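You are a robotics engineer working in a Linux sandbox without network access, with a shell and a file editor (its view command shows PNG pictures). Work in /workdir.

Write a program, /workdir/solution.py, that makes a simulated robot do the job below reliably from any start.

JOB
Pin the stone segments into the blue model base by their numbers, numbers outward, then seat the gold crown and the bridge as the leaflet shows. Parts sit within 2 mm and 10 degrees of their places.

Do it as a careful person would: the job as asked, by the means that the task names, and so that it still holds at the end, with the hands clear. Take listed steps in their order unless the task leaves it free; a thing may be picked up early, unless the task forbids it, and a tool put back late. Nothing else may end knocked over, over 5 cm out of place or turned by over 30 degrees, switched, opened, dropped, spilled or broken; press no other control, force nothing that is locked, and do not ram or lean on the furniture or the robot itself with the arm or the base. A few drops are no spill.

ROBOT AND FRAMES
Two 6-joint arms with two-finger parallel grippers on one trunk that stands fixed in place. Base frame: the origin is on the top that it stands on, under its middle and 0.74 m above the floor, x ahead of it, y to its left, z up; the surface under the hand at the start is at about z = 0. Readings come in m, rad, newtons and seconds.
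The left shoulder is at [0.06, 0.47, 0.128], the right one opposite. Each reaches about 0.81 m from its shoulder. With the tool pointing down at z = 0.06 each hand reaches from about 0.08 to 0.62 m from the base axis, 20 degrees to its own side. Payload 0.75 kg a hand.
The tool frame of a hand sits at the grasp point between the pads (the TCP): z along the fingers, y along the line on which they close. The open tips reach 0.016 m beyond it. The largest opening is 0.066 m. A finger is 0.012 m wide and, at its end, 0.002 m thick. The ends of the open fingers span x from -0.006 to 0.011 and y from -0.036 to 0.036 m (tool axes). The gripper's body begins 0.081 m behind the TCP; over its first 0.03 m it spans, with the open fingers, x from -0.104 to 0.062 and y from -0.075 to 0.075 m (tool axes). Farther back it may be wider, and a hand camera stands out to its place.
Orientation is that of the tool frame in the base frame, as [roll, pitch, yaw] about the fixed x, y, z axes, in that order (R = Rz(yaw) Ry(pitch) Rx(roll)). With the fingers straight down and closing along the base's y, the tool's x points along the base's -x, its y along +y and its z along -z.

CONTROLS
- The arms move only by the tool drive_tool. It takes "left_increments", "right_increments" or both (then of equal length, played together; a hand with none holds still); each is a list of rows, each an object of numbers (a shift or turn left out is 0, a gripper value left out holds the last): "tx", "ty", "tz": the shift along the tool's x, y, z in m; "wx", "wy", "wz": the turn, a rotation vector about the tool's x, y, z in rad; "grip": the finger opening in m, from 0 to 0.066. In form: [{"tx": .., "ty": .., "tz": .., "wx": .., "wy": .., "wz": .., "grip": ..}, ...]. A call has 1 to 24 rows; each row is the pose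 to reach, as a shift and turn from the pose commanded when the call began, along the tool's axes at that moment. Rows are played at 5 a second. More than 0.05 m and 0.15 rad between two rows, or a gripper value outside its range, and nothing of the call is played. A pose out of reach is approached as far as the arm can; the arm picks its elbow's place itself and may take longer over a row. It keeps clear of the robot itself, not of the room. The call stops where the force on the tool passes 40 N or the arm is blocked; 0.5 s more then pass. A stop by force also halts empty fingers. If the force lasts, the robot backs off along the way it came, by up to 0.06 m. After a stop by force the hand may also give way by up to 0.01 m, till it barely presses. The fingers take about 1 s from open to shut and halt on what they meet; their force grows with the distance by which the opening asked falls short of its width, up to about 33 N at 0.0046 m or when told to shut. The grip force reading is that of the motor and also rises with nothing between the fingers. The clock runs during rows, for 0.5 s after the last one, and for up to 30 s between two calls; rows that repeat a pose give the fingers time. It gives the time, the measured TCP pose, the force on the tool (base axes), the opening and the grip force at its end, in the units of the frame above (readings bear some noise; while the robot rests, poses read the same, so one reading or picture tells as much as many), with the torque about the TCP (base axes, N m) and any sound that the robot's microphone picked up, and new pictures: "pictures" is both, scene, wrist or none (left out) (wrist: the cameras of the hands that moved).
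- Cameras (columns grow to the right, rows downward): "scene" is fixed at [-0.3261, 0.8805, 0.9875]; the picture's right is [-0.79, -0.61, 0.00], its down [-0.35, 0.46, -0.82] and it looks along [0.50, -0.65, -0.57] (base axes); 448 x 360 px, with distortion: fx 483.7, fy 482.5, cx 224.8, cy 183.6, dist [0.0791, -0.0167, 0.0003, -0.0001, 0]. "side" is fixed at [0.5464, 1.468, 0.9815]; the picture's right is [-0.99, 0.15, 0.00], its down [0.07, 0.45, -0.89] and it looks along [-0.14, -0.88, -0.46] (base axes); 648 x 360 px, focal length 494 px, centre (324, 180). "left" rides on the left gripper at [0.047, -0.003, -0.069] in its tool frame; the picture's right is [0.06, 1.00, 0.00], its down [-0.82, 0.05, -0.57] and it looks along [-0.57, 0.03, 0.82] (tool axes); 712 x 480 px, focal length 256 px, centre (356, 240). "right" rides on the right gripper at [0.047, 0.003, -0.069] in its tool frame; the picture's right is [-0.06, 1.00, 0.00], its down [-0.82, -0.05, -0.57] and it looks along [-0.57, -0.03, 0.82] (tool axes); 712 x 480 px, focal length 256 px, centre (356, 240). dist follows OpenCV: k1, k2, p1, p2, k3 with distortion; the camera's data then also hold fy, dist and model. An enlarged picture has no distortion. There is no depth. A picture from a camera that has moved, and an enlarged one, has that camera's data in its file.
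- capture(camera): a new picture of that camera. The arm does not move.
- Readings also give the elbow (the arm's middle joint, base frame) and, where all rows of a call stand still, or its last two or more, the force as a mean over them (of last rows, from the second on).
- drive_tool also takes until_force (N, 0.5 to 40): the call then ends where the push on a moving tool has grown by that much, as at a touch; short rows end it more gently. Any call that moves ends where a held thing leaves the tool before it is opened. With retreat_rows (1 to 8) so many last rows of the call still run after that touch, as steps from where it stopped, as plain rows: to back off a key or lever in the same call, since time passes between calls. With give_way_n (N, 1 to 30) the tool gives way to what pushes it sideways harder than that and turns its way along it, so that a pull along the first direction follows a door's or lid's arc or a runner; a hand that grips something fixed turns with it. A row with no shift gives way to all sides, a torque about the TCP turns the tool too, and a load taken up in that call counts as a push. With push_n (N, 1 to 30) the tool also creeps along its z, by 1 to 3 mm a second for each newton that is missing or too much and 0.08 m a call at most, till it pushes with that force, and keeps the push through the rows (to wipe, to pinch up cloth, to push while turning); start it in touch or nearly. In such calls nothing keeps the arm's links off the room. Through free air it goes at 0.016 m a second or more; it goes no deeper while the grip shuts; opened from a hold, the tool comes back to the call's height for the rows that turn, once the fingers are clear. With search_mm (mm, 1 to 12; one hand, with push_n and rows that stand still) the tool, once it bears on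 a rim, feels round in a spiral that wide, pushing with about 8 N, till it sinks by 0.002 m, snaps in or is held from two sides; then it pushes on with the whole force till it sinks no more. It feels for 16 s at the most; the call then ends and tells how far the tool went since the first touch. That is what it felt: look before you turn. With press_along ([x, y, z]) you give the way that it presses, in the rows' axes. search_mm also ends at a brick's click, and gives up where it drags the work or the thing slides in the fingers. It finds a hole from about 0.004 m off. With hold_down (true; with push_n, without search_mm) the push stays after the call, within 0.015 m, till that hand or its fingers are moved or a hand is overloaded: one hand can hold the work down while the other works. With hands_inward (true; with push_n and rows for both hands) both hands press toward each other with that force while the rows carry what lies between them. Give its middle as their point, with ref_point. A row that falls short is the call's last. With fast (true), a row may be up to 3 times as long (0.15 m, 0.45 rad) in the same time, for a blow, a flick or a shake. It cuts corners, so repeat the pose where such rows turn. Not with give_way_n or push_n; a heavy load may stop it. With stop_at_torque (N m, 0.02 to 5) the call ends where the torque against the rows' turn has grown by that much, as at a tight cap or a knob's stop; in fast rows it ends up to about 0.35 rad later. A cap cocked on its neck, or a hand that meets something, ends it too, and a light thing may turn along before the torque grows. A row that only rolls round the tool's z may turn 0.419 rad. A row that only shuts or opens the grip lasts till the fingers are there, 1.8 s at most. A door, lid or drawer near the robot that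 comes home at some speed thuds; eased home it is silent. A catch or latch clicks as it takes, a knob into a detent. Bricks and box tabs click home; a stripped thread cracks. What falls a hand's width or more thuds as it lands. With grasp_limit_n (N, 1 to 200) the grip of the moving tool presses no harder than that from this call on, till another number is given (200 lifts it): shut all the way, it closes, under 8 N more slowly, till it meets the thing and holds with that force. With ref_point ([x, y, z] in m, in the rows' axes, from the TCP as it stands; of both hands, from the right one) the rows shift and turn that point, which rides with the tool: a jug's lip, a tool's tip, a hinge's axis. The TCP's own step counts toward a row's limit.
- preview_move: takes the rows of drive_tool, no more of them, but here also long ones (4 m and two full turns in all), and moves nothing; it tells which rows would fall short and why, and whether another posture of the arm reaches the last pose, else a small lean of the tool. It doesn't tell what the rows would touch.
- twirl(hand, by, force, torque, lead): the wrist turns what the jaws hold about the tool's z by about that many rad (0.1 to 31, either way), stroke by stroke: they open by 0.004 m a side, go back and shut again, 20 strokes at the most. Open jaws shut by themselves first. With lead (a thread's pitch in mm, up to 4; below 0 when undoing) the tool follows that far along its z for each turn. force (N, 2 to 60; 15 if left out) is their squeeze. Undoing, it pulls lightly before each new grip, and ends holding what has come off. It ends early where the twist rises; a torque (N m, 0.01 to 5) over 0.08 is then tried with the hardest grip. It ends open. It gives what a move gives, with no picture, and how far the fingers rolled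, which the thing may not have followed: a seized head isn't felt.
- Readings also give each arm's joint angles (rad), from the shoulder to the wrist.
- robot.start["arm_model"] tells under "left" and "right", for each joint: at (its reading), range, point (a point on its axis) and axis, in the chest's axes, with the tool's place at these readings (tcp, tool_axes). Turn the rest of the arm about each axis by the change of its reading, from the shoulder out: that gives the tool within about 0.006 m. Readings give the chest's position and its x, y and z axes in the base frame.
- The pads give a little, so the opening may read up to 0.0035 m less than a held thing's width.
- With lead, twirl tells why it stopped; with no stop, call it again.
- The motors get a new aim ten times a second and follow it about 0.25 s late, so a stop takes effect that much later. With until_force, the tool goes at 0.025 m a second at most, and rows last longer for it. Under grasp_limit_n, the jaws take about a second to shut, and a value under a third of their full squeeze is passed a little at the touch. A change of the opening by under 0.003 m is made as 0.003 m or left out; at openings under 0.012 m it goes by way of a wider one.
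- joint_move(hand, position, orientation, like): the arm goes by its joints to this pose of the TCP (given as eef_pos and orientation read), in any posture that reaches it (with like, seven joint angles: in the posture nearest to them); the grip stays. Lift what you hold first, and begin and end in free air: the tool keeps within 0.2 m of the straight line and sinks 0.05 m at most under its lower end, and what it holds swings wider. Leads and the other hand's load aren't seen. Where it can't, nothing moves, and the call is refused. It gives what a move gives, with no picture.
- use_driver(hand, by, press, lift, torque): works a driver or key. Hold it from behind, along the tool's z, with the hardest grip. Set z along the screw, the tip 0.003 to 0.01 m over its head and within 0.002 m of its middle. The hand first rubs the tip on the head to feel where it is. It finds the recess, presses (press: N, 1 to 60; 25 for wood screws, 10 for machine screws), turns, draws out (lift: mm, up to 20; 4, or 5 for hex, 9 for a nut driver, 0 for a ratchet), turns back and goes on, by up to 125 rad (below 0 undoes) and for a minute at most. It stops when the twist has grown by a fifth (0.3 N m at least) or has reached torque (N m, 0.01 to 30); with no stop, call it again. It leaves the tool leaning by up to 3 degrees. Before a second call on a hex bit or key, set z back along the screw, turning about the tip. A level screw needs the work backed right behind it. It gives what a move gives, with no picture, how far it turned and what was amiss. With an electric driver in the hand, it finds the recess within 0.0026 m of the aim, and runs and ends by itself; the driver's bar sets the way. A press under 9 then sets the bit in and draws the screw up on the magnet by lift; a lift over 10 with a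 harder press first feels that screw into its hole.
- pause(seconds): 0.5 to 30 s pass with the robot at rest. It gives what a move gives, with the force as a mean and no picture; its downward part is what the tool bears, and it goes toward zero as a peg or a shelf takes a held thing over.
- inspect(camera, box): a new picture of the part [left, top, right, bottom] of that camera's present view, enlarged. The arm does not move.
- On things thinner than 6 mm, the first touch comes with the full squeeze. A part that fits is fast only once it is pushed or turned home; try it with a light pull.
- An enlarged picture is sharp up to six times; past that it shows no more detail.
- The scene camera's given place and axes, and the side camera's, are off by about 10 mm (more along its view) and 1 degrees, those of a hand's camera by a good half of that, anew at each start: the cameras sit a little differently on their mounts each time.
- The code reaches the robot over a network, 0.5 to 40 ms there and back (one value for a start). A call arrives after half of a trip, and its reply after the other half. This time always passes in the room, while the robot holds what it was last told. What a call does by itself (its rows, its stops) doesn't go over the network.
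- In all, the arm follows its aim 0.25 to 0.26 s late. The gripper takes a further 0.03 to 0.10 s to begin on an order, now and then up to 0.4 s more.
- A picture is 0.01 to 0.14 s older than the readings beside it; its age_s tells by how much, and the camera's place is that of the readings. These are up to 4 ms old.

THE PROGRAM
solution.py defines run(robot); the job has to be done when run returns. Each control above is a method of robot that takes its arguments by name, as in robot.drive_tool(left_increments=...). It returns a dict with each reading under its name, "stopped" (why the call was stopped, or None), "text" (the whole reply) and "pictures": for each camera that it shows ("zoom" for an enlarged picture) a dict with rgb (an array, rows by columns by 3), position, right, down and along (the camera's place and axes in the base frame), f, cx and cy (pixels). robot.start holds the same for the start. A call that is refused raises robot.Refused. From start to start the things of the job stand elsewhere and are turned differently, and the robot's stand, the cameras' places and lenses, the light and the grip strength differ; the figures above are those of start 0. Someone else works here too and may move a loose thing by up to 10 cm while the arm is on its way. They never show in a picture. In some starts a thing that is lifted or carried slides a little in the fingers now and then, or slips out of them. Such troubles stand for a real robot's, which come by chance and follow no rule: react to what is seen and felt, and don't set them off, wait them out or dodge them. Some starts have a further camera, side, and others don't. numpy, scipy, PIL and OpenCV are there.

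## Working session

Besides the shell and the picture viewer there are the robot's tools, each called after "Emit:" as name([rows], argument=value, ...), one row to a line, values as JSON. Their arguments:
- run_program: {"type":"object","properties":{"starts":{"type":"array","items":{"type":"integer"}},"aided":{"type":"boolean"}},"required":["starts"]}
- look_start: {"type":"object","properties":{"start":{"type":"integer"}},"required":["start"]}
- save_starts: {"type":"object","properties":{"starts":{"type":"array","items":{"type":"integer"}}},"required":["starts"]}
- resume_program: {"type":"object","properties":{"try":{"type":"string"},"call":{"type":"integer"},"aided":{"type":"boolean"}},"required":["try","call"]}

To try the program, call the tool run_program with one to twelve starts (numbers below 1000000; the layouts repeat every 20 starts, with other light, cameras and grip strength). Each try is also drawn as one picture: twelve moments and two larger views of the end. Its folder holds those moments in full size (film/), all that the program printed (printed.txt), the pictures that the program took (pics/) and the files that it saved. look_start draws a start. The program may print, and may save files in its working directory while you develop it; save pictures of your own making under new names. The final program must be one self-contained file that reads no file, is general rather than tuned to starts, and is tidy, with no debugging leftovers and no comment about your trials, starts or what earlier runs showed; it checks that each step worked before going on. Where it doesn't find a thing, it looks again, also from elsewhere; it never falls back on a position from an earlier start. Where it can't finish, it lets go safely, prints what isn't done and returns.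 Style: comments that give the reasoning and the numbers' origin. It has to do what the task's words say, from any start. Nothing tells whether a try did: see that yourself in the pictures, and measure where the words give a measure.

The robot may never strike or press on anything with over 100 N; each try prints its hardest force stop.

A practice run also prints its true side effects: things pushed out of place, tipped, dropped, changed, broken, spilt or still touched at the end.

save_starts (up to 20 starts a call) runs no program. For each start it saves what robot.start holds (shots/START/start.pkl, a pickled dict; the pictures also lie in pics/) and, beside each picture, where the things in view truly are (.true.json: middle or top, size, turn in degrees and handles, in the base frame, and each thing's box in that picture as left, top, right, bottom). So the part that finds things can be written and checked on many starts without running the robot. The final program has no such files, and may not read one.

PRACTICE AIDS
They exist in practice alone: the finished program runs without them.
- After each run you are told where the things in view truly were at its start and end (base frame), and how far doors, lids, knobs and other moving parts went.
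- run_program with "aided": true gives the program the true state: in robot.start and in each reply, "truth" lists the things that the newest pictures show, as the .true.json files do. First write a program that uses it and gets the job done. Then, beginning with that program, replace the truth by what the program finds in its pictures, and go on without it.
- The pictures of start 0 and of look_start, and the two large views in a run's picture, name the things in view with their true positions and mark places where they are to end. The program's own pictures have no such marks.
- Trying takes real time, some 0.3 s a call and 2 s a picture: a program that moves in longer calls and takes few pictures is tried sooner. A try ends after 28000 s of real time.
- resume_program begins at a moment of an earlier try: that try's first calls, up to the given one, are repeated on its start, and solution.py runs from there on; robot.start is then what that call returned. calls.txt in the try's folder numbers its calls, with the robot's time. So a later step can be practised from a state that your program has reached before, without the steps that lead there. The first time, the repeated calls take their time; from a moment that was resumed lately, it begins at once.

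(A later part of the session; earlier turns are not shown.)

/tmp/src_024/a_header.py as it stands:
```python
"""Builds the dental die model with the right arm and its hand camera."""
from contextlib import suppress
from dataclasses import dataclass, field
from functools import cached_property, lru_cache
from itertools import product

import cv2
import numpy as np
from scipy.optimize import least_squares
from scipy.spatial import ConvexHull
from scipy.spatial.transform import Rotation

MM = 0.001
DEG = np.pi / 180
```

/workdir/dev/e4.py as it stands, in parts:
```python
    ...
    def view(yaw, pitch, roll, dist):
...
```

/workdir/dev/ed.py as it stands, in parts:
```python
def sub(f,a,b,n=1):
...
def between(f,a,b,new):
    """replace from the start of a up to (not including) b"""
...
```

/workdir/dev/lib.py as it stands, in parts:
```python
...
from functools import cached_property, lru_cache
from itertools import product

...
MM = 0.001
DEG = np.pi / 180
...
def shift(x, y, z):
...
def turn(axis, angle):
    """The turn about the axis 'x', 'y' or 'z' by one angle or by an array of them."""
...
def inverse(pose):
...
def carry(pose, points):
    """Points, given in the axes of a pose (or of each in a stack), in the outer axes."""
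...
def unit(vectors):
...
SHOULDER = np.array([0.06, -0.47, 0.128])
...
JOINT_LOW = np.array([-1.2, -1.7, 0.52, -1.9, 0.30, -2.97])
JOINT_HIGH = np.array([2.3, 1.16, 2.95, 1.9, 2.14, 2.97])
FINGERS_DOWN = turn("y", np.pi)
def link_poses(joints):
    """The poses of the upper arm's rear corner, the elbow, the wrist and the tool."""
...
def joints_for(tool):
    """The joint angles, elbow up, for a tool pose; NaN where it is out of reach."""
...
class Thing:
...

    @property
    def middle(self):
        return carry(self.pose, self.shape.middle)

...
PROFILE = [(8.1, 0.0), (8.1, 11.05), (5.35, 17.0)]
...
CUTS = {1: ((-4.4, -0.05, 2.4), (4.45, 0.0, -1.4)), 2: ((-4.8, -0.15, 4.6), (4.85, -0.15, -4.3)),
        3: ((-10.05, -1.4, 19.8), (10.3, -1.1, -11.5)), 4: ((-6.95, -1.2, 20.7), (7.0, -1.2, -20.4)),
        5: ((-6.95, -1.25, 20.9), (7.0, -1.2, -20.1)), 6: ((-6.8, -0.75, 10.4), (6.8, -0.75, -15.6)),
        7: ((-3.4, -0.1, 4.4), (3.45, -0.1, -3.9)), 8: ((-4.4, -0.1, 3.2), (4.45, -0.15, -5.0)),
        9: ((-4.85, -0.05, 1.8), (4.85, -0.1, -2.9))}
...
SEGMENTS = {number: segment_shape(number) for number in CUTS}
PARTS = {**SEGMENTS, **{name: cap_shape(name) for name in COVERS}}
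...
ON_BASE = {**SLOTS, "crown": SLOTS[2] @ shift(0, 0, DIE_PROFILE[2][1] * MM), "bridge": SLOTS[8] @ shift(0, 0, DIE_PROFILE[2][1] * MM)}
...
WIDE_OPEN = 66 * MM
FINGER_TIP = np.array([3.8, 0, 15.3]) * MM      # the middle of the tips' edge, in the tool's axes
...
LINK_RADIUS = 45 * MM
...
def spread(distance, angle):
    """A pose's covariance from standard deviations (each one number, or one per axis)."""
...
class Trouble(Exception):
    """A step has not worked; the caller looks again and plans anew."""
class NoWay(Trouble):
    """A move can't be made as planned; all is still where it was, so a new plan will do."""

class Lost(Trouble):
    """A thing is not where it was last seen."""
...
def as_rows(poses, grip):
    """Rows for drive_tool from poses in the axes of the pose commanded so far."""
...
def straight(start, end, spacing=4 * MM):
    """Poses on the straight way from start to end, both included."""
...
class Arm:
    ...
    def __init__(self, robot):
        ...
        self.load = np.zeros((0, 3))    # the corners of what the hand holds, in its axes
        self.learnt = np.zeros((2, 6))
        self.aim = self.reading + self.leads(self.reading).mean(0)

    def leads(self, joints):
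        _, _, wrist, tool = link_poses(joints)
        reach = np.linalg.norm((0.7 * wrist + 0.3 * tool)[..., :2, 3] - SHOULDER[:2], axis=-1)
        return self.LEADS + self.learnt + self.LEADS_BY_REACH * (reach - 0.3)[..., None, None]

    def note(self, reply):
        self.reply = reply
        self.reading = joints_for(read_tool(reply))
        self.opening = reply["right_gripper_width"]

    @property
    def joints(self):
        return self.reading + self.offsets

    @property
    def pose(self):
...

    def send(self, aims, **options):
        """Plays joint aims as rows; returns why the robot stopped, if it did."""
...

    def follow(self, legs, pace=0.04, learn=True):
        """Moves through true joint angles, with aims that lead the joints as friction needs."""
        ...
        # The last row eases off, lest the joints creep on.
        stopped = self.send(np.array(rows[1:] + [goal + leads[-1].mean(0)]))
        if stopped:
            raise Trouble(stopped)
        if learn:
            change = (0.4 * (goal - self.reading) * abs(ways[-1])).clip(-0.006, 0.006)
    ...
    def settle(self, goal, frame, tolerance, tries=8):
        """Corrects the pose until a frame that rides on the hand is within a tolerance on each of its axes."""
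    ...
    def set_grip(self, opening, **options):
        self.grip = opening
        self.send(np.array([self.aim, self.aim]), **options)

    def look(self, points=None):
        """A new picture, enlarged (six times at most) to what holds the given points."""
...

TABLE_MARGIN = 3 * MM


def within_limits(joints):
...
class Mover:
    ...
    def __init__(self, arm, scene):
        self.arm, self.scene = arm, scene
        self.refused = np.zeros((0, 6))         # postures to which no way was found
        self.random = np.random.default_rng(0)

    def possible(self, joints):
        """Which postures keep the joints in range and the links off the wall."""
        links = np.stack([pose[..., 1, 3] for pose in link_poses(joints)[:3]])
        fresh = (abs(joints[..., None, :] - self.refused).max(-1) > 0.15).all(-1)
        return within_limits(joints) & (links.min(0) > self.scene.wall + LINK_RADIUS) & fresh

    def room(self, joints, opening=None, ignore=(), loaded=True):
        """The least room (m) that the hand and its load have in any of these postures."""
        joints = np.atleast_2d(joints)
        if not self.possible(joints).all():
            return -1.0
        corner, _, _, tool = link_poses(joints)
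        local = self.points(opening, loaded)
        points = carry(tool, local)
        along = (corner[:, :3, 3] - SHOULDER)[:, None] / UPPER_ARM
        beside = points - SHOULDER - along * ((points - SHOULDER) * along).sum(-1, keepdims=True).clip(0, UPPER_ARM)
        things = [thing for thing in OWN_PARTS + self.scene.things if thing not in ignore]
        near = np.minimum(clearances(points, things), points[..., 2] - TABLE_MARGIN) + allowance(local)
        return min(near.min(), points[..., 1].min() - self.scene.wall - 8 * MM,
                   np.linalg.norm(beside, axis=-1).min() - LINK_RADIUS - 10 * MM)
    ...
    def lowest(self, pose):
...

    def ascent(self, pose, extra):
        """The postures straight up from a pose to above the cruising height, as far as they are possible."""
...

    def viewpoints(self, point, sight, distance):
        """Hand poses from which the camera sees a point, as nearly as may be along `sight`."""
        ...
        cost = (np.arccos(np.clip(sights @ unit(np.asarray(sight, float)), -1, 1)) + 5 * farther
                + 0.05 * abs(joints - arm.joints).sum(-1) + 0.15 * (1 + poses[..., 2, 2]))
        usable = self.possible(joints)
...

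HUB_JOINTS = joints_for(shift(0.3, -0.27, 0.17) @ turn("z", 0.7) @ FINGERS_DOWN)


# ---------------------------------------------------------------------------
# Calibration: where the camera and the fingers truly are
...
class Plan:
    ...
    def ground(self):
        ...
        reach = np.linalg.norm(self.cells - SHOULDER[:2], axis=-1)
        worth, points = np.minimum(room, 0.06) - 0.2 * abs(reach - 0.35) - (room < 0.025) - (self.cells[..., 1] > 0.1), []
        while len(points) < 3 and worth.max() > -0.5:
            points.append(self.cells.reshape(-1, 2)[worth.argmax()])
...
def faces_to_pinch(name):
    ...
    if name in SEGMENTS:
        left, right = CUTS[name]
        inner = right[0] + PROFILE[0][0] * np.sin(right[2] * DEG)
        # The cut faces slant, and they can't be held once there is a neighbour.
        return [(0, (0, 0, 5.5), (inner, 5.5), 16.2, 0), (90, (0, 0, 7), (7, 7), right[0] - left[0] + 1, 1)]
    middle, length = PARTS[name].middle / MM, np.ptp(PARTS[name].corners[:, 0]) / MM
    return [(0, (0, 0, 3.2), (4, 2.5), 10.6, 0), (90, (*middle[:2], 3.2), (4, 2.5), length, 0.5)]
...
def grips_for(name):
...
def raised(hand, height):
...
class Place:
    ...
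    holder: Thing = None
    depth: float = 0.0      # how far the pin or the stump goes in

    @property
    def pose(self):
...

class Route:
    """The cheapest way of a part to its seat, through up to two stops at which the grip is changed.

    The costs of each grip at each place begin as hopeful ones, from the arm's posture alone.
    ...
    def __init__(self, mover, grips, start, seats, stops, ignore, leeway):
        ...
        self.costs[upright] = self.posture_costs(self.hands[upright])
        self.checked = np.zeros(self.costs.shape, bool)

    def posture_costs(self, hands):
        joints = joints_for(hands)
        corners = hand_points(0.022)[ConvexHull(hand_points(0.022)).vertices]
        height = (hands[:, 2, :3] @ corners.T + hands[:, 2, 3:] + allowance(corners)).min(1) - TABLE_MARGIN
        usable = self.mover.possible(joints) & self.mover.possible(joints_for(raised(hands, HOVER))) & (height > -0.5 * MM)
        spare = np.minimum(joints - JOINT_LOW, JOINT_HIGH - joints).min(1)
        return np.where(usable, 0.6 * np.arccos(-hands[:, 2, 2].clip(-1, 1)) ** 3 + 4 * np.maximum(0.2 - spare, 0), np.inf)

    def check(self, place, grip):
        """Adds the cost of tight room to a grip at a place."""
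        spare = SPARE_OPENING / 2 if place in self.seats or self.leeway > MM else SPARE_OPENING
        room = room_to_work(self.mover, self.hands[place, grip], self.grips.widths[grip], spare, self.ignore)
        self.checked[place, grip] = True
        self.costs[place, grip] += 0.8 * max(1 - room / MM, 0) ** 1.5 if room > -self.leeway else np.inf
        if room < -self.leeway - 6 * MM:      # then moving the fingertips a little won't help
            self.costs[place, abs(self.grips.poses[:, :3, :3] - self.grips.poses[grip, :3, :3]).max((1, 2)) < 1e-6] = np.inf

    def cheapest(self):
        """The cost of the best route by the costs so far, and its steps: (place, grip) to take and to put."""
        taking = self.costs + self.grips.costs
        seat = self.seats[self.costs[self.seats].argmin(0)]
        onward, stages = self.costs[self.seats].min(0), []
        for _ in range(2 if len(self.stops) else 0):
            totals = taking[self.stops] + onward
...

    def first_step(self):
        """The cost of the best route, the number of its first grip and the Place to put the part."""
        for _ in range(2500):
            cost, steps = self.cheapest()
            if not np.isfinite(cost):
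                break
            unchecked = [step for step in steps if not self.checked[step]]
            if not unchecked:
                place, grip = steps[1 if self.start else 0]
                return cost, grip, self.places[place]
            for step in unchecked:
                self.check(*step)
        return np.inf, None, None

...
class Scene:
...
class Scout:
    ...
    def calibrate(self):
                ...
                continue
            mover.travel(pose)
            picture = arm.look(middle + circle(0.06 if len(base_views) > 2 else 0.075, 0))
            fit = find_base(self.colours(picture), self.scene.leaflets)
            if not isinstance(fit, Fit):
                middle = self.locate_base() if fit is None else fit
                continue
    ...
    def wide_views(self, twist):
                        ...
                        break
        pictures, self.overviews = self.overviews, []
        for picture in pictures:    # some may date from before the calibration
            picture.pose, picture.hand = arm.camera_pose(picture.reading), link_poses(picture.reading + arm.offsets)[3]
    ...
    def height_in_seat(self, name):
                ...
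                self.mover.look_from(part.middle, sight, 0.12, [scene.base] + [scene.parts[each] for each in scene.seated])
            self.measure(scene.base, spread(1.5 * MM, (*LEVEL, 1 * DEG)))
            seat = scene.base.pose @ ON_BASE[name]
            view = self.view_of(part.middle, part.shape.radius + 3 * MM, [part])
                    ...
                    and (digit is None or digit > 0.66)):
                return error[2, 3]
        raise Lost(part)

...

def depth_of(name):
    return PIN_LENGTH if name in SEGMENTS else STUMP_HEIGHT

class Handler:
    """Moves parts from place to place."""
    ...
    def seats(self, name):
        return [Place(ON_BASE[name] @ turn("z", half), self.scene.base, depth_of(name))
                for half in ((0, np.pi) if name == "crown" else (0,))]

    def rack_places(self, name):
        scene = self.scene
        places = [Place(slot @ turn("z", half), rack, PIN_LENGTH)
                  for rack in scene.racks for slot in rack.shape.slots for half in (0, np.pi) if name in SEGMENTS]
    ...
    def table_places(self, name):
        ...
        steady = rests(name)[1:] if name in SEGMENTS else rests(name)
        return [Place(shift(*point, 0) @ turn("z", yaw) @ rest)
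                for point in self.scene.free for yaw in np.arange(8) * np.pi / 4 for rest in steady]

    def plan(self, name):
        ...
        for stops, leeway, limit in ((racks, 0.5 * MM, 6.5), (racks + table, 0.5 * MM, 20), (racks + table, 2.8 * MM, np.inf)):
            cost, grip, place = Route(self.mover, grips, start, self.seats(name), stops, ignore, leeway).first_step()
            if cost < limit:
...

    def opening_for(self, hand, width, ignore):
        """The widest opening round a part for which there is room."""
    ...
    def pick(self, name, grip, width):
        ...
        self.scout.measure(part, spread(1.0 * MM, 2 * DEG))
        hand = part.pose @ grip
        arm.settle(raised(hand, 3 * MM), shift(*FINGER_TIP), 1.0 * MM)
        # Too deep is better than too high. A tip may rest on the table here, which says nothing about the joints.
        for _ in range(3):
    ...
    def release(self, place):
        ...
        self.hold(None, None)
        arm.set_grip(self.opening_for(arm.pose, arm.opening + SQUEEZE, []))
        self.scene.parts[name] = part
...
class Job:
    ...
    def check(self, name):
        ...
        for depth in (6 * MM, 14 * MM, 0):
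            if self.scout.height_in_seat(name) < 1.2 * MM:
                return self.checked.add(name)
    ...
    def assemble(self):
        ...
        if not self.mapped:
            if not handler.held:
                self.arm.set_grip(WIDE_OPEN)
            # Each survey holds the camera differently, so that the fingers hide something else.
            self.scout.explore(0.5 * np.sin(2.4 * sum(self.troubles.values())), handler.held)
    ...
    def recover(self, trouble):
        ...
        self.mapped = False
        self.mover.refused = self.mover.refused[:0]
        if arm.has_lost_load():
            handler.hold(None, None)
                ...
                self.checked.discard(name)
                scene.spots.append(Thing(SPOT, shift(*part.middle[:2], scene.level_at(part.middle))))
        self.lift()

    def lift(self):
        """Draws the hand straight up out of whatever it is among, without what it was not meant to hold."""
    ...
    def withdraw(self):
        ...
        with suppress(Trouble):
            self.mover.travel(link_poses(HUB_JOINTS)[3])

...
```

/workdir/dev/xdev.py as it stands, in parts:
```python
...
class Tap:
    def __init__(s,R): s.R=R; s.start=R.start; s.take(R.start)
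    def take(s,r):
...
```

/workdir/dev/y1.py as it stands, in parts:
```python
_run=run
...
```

```bash
cd /workdir/dev; cat > /tmp/e1.py <<'E'
from ed import *
# ---- arm
sub('g_arm.py','''class Lost(Trouble):''','''class Short(Trouble):
    """The robot has ended a move early to keep clear of itself."""


class Lost(Trouble):''')
sub('g_arm.py','''        self.learnt = np.zeros((2, 6))
        self.aim = self.reading + self.leads(self.reading).mean(0)
''','''        self.learnt = np.zeros((2, 6))
        self.guess_aim()

    def guess_aim(self):
        """Rows count from the pose commanded last, which is not known at the start or after a stop."""
        self.aim, self.aim_is_known = self.reading + self.leads(self.reading).mean(0), False

    def fix_aim(self):
        """Commands a guessed aim outright, which moves the hand by some millimetres at most."""
        tool = link_poses(self.aim)[3]
        if not self.aim_is_known:
            with suppress(self.robot.Refused):
                self.note(self.robot.joint_move(hand="right", position=tool[:3, 3].tolist(), like=self.reply["right_joint angles"],
                                                orientation=Rotation.from_matrix(tool[:3, :3]).as_euler("xyz").tolist()))
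                self.aim_is_known = not self.reply["stopped"]
                dev("AIM", ((self.aim - self.reading) * 1e3).round(), self.reply["stopped"])  # dev
''')
between('g_arm.py','    def send(self','    def follow(self','''    def rows_to(self, aims):
        return as_rows(inverse(link_poses(self.aim)[3]) @ link_poses(aims)[3], self.grip)

    def send(self, aims, **options):
        """Plays joint aims as rows, 24 in a call."""
        for first in range(0, len(aims), 24):
            self.note(self.robot.drive_tool(right_increments=self.rows_to(aims[first:first + 24]), **options))
            self.aim, stopped = aims[first:first + 24][-1], self.reply["stopped"]
            # A row that falls short ends the call without a stop.
            if stopped or "out of reach" in self.reply["text"] or not (abs(self.aim - self.reading) < 0.2).all():
                dev("STOP", np.round(self.aim, 2), np.round(self.reading, 2), [l for l in self.reply["text"].split("\\n") if not l.startswith(("left_", "right_", "chest", "time"))])  # dev
                self.guess_aim()
                raise Trouble(stopped) if stopped else Short("a row fell short")

    def preview(self, path):
        """What the robot says to a way through true joint angles; it has its own idea of its body."""
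        aims = path[np.linspace(0, len(path) - 1, min(len(path), 24)).round().astype(int)] - self.offsets
        text = self.robot.preview_move(right_increments=self.rows_to(aims + self.leads(aims).mean(1)))["text"]
        if "fall short" in text: dev("PREVIEW", text[:200], np.round(aims[[0, len(aims) // 2, -1]], 2).tolist())  # dev
        return text

''')
sub('g_arm.py','''        stopped = self.send(np.array(rows[1:] + [goal + leads[-1].mean(0)]))
        if stopped:
            raise Trouble(stopped)
        if learn:''','''        self.send(np.array(rows[1:] + [goal + leads[-1].mean(0)]))
        if learn and self.aim_is_known:''')
sub('g_arm.py','''        self.grip = opening
        self.send(''','''        self.grip = min(opening, WIDE_OPEN)
        self.send(''')

# ---- mover
sub('h_room.py','''        self.refused = np.zeros((0, 6))         # postures to which no way was found
''','''        self.failures = np.zeros((0, 6))        # postures in which something went wrong, or to which no way was found
''')
sub('h_room.py','''        fresh = (abs(joints[..., None, :] - self.refused).max(-1) > 0.15).all(-1)
        return within_limits(joints) & (links.min(0) > self.scene.wall + LINK_RADIUS) & fresh
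''','''        return within_limits(joints) & (links.min(0) > self.scene.wall + LINK_RADIUS)

    def note_failure(self, joints):
        self.failures = np.vstack([self.failures[-30:], joints])

    def failures_near(self, joints):
        return (abs(joints[..., None, :] - self.failures).max(-1) < 0.15).sum(-1)

    def is_allowed(self, pose, margin):
        """Whether the robot would let the hand come down to a pose, and a margin nearer to its shoulder."""
        nearer = shift(*margin * unit(SHOULDER[:2] - pose[:2, 3]), 0) @ pose
        stations = np.array([self.arm.joints, joints_for(HUB), *joints_for(np.array([shift(0, 0, 30 * MM) @ pose, nearer]))])
        path = np.vstack([np.linspace(a, b, 9)[1:] for a, b in zip(stations, stations[1:])])
        return np.isfinite(path).all() and "no clear posture" not in self.arm.preview(path)
''')
between('h_room.py','    def ascent(self','    def viewpoints(self','''    def open_wide(self):
        """Opens the empty hand as far as there is room, which frees the camera's view."""
        arm = self.arm
        for opening in (WIDE_OPEN, 50 * MM, 36 * MM):
            if opening < arm.grip + 3 * MM or len(arm.load):
                break
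            if min(self.room(arm.joints, each) for each in np.linspace(arm.opening, opening, 4)) > MM:
                arm.set_grip(opening)

    def ascent(self, pose, extra, wanted):
        """The postures up from a pose to above the cruising height, as far as they are possible.

        Where there is no room straight up, as by the mast, they drift toward the table's open middle.
        """
        rise = extra + max(self.CRUISE_HEIGHT - self.lowest(pose), 0)
        for drift in (0, 0.03, 0.08):
            path = joints_for(straight(pose, shift(*drift * unit(HUB[:2, 3] - pose[:2, 3]), rise) @ pose, 0.01))
            path = path[np.r_[True, self.possible(path[1:]).cumprod() > 0]]
            if len(path) == 1 or self.has_room(path, wanted):
                return path
        return path[:1]

    def ways_to(self, goal, wanted):
        """Legs of joint angles with room: up, across and down, ever higher and farther round."""
        ends, extras = {}, (0, 0.025, 0.06, 0.11)
        plain = [(extra, pull, 0) for extra in extras for pull in (0, 0.5, 1)]
        for extra, pull, scatter in plain + [(extra, self.random.uniform(), 0.4) for extra in 30 * extras]:
            if extra not in ends:
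                ends[extra] = [self.ascent(pose, extra, wanted) for pose in (self.arm.pose, goal)]
            up, down = ends[extra]
            across = np.linspace(up[-1], down[-1], 4)
            across[1:3, 1:5] += pull * (joints_for(HUB) - across[1:3])[:, 1:5]
            across[1:3] += scatter * self.random.normal(size=(2, 6))
            across = np.vstack([up[-1], *(np.linspace(a, b, 2 + int(abs(b - a).max() / 0.06))[1:] for a, b in zip(across, across[1:]))])
            floor = min(self.CRUISE_HEIGHT, *(self.lowest(link_poses(path[-1])[3]) for path in (up, down)))
            if self.possible(across[3:]).all() and self.lowest(link_poses(across)[3]) > floor - 4 * MM:
                legs = [leg for leg in (up, across, down[::-1]) if np.ptp(leg, axis=0).max() > 1e-3]
                if all(self.has_room(leg, wanted) for leg in legs):
                    yield legs

    def travel(self, goal):
        """Takes the hand to a pose, with a centimetre of room on the way if that can be had."""
        self.arm.fix_aim()
        if self.possible(joints_for(goal)):
            with suppress(Short):
                for legs in chain(islice(self.ways_to(goal, 10 * MM), 3), islice(self.ways_to(goal, 0), 2)):
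                    if not legs:
                        return
                    if "fall short" not in self.arm.preview(np.vstack(legs)):
                        return self.arm.follow([leg[1:] for leg in legs])
            self.note_failure(joints_for(goal))
        raise NoWay("there is no clear way")

    def has_room(self, leg, wanted):
        """Whether a leg has the wanted room, or hardly less than its ends have."""
        needed = np.clip(min(self.room(leg[0]), self.room(leg[-1])) - 1.5 * MM, -3 * MM, wanted)
        # The first postures of all only lead away from where the hand is already.
        onward = leg[min(2, len(leg) - 1):]
        return self.room(onward[::5]) >= needed and self.room(onward) >= needed

''')
sub('h_room.py','''+ 0.15 * (1 + poses[..., 2, 2]))''','''+ 0.15 * (1 + poses[..., 2, 2]) + 0.3 * self.failures_near(joints))''')
sub('h_room.py','''

HUB_JOINTS = joints_for(shift(0.3, -0.27, 0.17) @ turn("z", 0.7) @ FINGERS_DOWN)
''','')
sub('h_room.py','''TABLE_MARGIN = 3 * MM
''','''TABLE_MARGIN = 3 * MM
HUB = shift(0.3, -0.27, 0.17) @ turn("z", 0.7) @ FINGERS_DOWN      # far from every joint's end, and from wall and mast
''')
sub('a_header.py','from itertools import product','from itertools import chain, islice, product')

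# ---- planning
between('l_planning.py','        left, right = CUTS[name]\n        inner','    middle, length =','''        (_, _, left), (x, _, right) = CUTS[name]
        inner, ends = x + PROFILE[0][0] * np.sin(right * DEG), PARTS[name].lofts[0].corners[:, 0] / MM
        # The cut faces can't be held once there is a neighbour. The more they slant, the less
        # they hold, and the nearer the pads have to be to their outer edges.
        slant = left - right
        return [(0, (0, 0, 5.5), (inner, 5.5), 16.2, 0),
                (90, ((ends.min() + ends.max()) / 2, slant / 12, 7), (7 - slant / 30, 7), np.ptp(ends), 0.7 + slant / 22)]
''')
sub('l_planning.py','''    depth: float = 0.0      # how far the pin or the stump goes in
''','''    depth: float = 0.0      # how far the pin or the stump goes in
    slack: float = 0.0      # how far above it the part may be let go
''')
between('l_planning.py','''
    @property
    def slack(self):''','\n\nclass Route','')
sub('l_planning.py','''        self.checked = np.zeros(self.costs.shape, bool)
''','''        self.checks = np.zeros(self.costs.shape, int)
''')
sub('l_planning.py','''        usable = self.mover.possible(joints) & self.mover.possible(joints_for(raised(hands, HOVER))) & (height > -0.5 * MM)
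        spare = np.minimum(joints - JOINT_LOW, JOINT_HIGH - joints).min(1)
        return np.where(usable, 0.6 * np.arccos(-hands[:, 2, 2].clip(-1, 1)) ** 3 + 4 * np.maximum(0.2 - spare, 0), np.inf)
''','''        usable = self.mover.possible(joints) & self.mover.possible(above) & (height > -0.5 * MM)
        spare = np.minimum(joints - JOINT_LOW, JOINT_HIGH - joints).min(1)
        costs = 0.6 * np.arccos(-hands[:, 2, 2].clip(-1, 1)) ** 3 + 4 * np.maximum(0.2 - spare, 0) + 1.5 * self.mover.failures_near(above)
        return np.where(usable, costs, np.inf)
''')
sub('l_planning.py','''        joints = joints_for(hands)
        corners''','''        joints, above = joints_for(hands), joints_for(raised(hands, HOVER))
        corners''')
between('l_planning.py','    def check(self, place','    def cheapest','''    def check(self, place, grip):
        """Adds the cost of tight room to a grip at a place; the second time, it asks the robot."""
        hand = self.hands[place, grip]
        self.checks[place, grip] += 1
        if self.checks[place, grip] == 1:
            spare = SPARE_OPENING / 2 if place in self.seats or self.leeway > MM else SPARE_OPENING
            room = room_to_work(self.mover, hand, self.grips.widths[grip], spare, self.ignore)
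            self.costs[place, grip] += 0.8 * max(1 - room / MM, 0) ** 1.5 if room > -self.leeway else np.inf
            hopeless = room < -self.leeway - 6 * MM
        else:
            hopeless = not self.mover.is_allowed(hand, 8 * MM - 2 * self.leeway)
        if hopeless:    # then moving the fingertips a little won't help
            self.costs[place, abs(self.grips.poses[:, :3, :3] - self.grips.poses[grip, :3, :3]).max((1, 2)) < 1e-6] = np.inf

''')
sub('l_planning.py','''            unchecked = [step for step in steps if not self.checked[step]]
            if not unchecked:
                place, grip = steps[1 if self.start else 0]
                return cost, grip, self.places[place]
            for step in unchecked:
                self.check(*step)
''','''            least = min(self.checks[step] for step in steps)
            if least == 2:
                place, grip = steps[1 if self.start else 0]
                return cost, grip, self.places[place]
            for step in steps:
                if self.checks[step] == least:
                    self.check(*step)
''')
sub('l_planning.py','''    def first_step(self):
        """The cost of the best route, the number of its first grip and the Place to put the part."""
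        for _ in range(2500):
            cost, steps = self.cheapest()
            if not np.isfinite(cost):
                break
''','''    def first_step(self, limit):
        """The cost of the best route, if below a limit, the number of its first grip and the Place to put the part."""
        for _ in range(2500):
            cost, steps = self.cheapest()
            if not cost < limit:
                break
''')

# ---- handling
sub('n_handling.py','.first_step()','.first_step(limit)')
between('n_handling.py','def depth_of','class Handler','''def socket(name, local, holder):
    """The Place of a part on its pin or stump. A pin with 7 mm in its slot slides home by itself."""
    return Place(local, holder, PIN_LENGTH, PIN_LENGTH - 7 * MM) if name in SEGMENTS else Place(local, holder, STUMP_HEIGHT)


''')
sub('n_handling.py','''        return [Place(ON_BASE[name] @ turn("z", half), self.scene.base, depth_of(name))
                for half in ((0, np.pi) if name == "crown" else (0,))]
''','''        return [socket(name, ON_BASE[name] @ turn("z", half), self.scene.base) for half in ((0, np.pi) if name == "crown" else (0,))]
''')
sub('n_handling.py','''Place(slot @ turn("z", half), rack, PIN_LENGTH)''','''socket(name, slot @ turn("z", half), rack)''')
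sub('n_handling.py','''turn("z", yaw) @ rest)
''','''turn("z", yaw) @ rest, slack=1.5 * MM)
''')
between('n_handling.py','    def opening_for','        hand = part.pose @ grip','''    def opening_for(self, hand, width, ignore, most):
        """The widest opening round a part, up to so much more than its width, for which there is room."""
        spares = np.linspace(most, SPARE_OPENING / 2, 5)
        return width + next((spare for spare in spares if room_to_work(self.mover, hand, width, spare, ignore) > 0), spares[-1])

    def pick(self, name, grip, width):
        arm, part = self.arm, self.scene.parts[name]
        arm.set_grip(self.opening_for(part.pose @ grip, width, [part], 2 * SPARE_OPENING))
        self.mover.travel(raised(part.pose @ grip, HOVER))
        self.scout.measure(part, spread(1.0 * MM, 2 * DEG))
''')
sub('n_handling.py','''        arm.settle(raised(hand, 3 * MM), shift(*FINGER_TIP), 1.0 * MM)
''','''        # A part that stands on its pin falls at a touch, so the fingers come down straight.
        arm.settle(raised(hand, HOVER), shift(*FINGER_TIP), np.array([5, 1.5, 5]) * MM, tries=2)
        arm.settle(raised(hand, 3 * MM), shift(*FINGER_TIP), 1.0 * MM)
''')
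sub('n_handling.py','arm.opening + SQUEEZE, []))','arm.opening + SQUEEZE, [], SPARE_OPENING))')

# ---- scout
sub('m_scout.py','''            mover.travel(pose)
            picture = arm.look(middle''','''            try:
                mover.travel(pose)
            except NoWay:
                continue
            picture = arm.look(middle''')
sub('m_scout.py','''        pictures, self.overviews = self.overviews, []
''','''        if len(self.overviews) < 3:
            raise Trouble("the table can't be overlooked from here")
        pictures, self.overviews = self.overviews, []
''')
sub('m_scout.py','''                        mover.travel(pose)
                        self.overviews''','''                        mover.travel(pose)
                        mover.open_wide()
                        self.overviews''')
sub('m_scout.py','''            self.measure(scene.base, spread(1.5 * MM, (*LEVEL, 1 * DEG)))
            seat''','''            self.mover.open_wide()
            self.measure(scene.base, spread(1.5 * MM, (*LEVEL, 1 * DEG)))
            seat''')
sub('m_scout.py','''                return error[2, 3]
''','''                # What seems a shift outward is a wrong distance along the line of sight.
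                line = carry(inverse(seat), view.picture.eye)
                return error[2, 3] - error[1, 3] * line[2] / line[1]
''')
sub('j_survey.py','''        worth, points = np.minimum(room, 0.06) - 0.2 * abs(reach - 0.35) - (room < 0.025) - (self.cells[..., 1] > 0.1), []
''','''        by_mast = np.maximum(0.22 - np.linalg.norm(self.cells, axis=-1), 0)
        worth, points = np.minimum(room, 0.06) - 0.2 * abs(reach - 0.35) - by_mast - (room < 0.025) - (self.cells[..., 1] > 0.1), []
''')

# ---- job
sub('o_job.py','''            if not handler.held:
                self.arm.set_grip(WIDE_OPEN)
''','')
sub('o_job.py','''        self.mover.refused = self.mover.refused[:0]
''','')
sub('o_job.py','''scene.level_at(part.middle))))
        self.lift()
''','''scene.level_at(part.middle))))
        self.lift()
        self.mover.note_failure(arm.joints)
''')
sub('o_job.py','link_poses(HUB_JOINTS)[3]','HUB')
sub('o_job.py','< 1.2 * MM:','< 1.3 * MM:')
s=open('xdev.py').read(); s=s.replace("s.R=R; s.start=R.start;","s.R=R; s.Refused=R.Refused; s.start=R.start;"); open('xdev.py','w').write(s)
E
cp /tmp/e1.py e_tmp.py; python3 e_tmp.py && python3 build.py xdev.py y1.py && python3 -c "
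import lib
for n in lib.PARTS: print(n,[tuple(round(float(x),1) for x in (*f[1],*f[2],f[3],f[4])) for f in lib.faces_to_pinch(n)],len(lib.grips_for(n).poses))
"; grep -n "HUB_JOINTS\|refused\|accepts\|depth_of" src/*.py
```

```text
1 [(0.0, 0.0, 5.5, 4.3, 5.5, 16.2, 0.0), (-0.0, 0.3, 7.0, 6.9, 7.0, 9.4, 0.9)] 1148
2 [(0.0, 0.0, 5.5, 4.2, 5.5, 16.2, 0.0), (0.0, 0.7, 7.0, 6.7, 7.0, 10.9, 1.1)] 1148
3 [(0.0, 0.0, 5.5, 8.7, 5.5, 16.2, 0.0), (-0.4, 2.6, 7.0, 6.0, 7.0, 24.7, 2.1)] 1176
4 [(0.0, 0.0, 5.5, 4.2, 5.5, 16.2, 0.0), (0.0, 3.4, 7.0, 5.6, 7.0, 19.6, 2.6)] 1144
5 [(0.0, 0.0, 5.5, 4.2, 5.5, 16.2, 0.0), (-0.0, 3.4, 7.0, 5.6, 7.0, 19.6, 2.6)] 1148
6 [(0.0, 0.0, 5.5, 4.6, 5.5, 16.2, 0.0), (0.4, 2.2, 7.0, 6.1, 7.0, 17.2, 1.9)] 1160
7 [(0.0, 0.0, 5.5, 2.9, 5.5, 16.2, 0.0), (-0.0, 0.7, 7.0, 6.7, 7.0, 8.0, 1.1)] 1076
8 [(0.0, 0.0, 5.5, 3.7, 5.5, 16.2, 0.0), (0.2, 0.7, 7.0, 6.7, 7.0, 10.0, 1.1)] 1128
9 [(0.0, 0.0, 5.5, 4.4, 5.5, 16.2, 0.0), (0.1, 0.4, 7.0, 6.8, 7.0, 10.4, 0.9)] 1152
crown [(0.0, 0.0, 3.2, 4.0, 2.5, 10.6, 0.0), (0.0, 0.0, 3.2, 4.0, 2.5, 9.9, 0.5)] 1004
bridge [(0.0, 0.0, 3.2, 4.0, 2.5, 10.6, 0.0), (-1.5, -0.4, 3.2, 4.0, 2.5, 27.6, 0.5)] 1004
```

```bash
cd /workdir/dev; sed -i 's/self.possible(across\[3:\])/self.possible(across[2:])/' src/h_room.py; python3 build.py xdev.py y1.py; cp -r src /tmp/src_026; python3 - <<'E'
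import lib,numpy as np,time
from lib import *
class R: 
    class Refused(Exception): pass
    def preview_move(s,**k): return {'text':'every row is in reach'}
import pickle
st=pickle.load(open('/workdir/shots/2/start.pkl','rb'))
R.start=st; J=Job(R())
for legs in J.mover.ways_to(shift(.2,-.2,.05)@FINGERS_DOWN,.01): print([len(l) for l in legs]); break
print(J.mover.is_allowed(shift(.2,-.2,.05)@FINGERS_DOWN,.008), J.mover.failures_near(np.zeros((3,4,6))).shape)
E
```

```text
[16, 5]
True (3, 4)
```

```bash
cd /workdir; ls runs | tail -5; tail -c 600 solution.py; grep -c fix_aim solution.py
```

```text
024_start1
024_start2
024_start3
025_start2
025_start3
t(call=DEV['calls'],start=r0,aim0=a0,path=np.vstack(legs)-self.offsets,end=self.reading,aim=self.aim,learnt=l0,learn=learn,pace=pace,force=self.reply['right_ft_force'],grip=self.grip))
Arm.follow=follow


_run=run
_init=Job.__init__
def init(self,robot): _init(self,robot); DEV['job']=self
Job.__init__=init
_print=print
def print(*a): pass
def finish():
    J=DEV.pop('job'); save(J.scout); _print(len(J.checked),'checked;',sum('TROUBLE' in l for l in DEV['lines']),'troubles')
def run(robot):
    try: _run(Tap(robot))
    except Exception: dev(traceback.format_exc()[-700:])
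    finally: finish()
2
```

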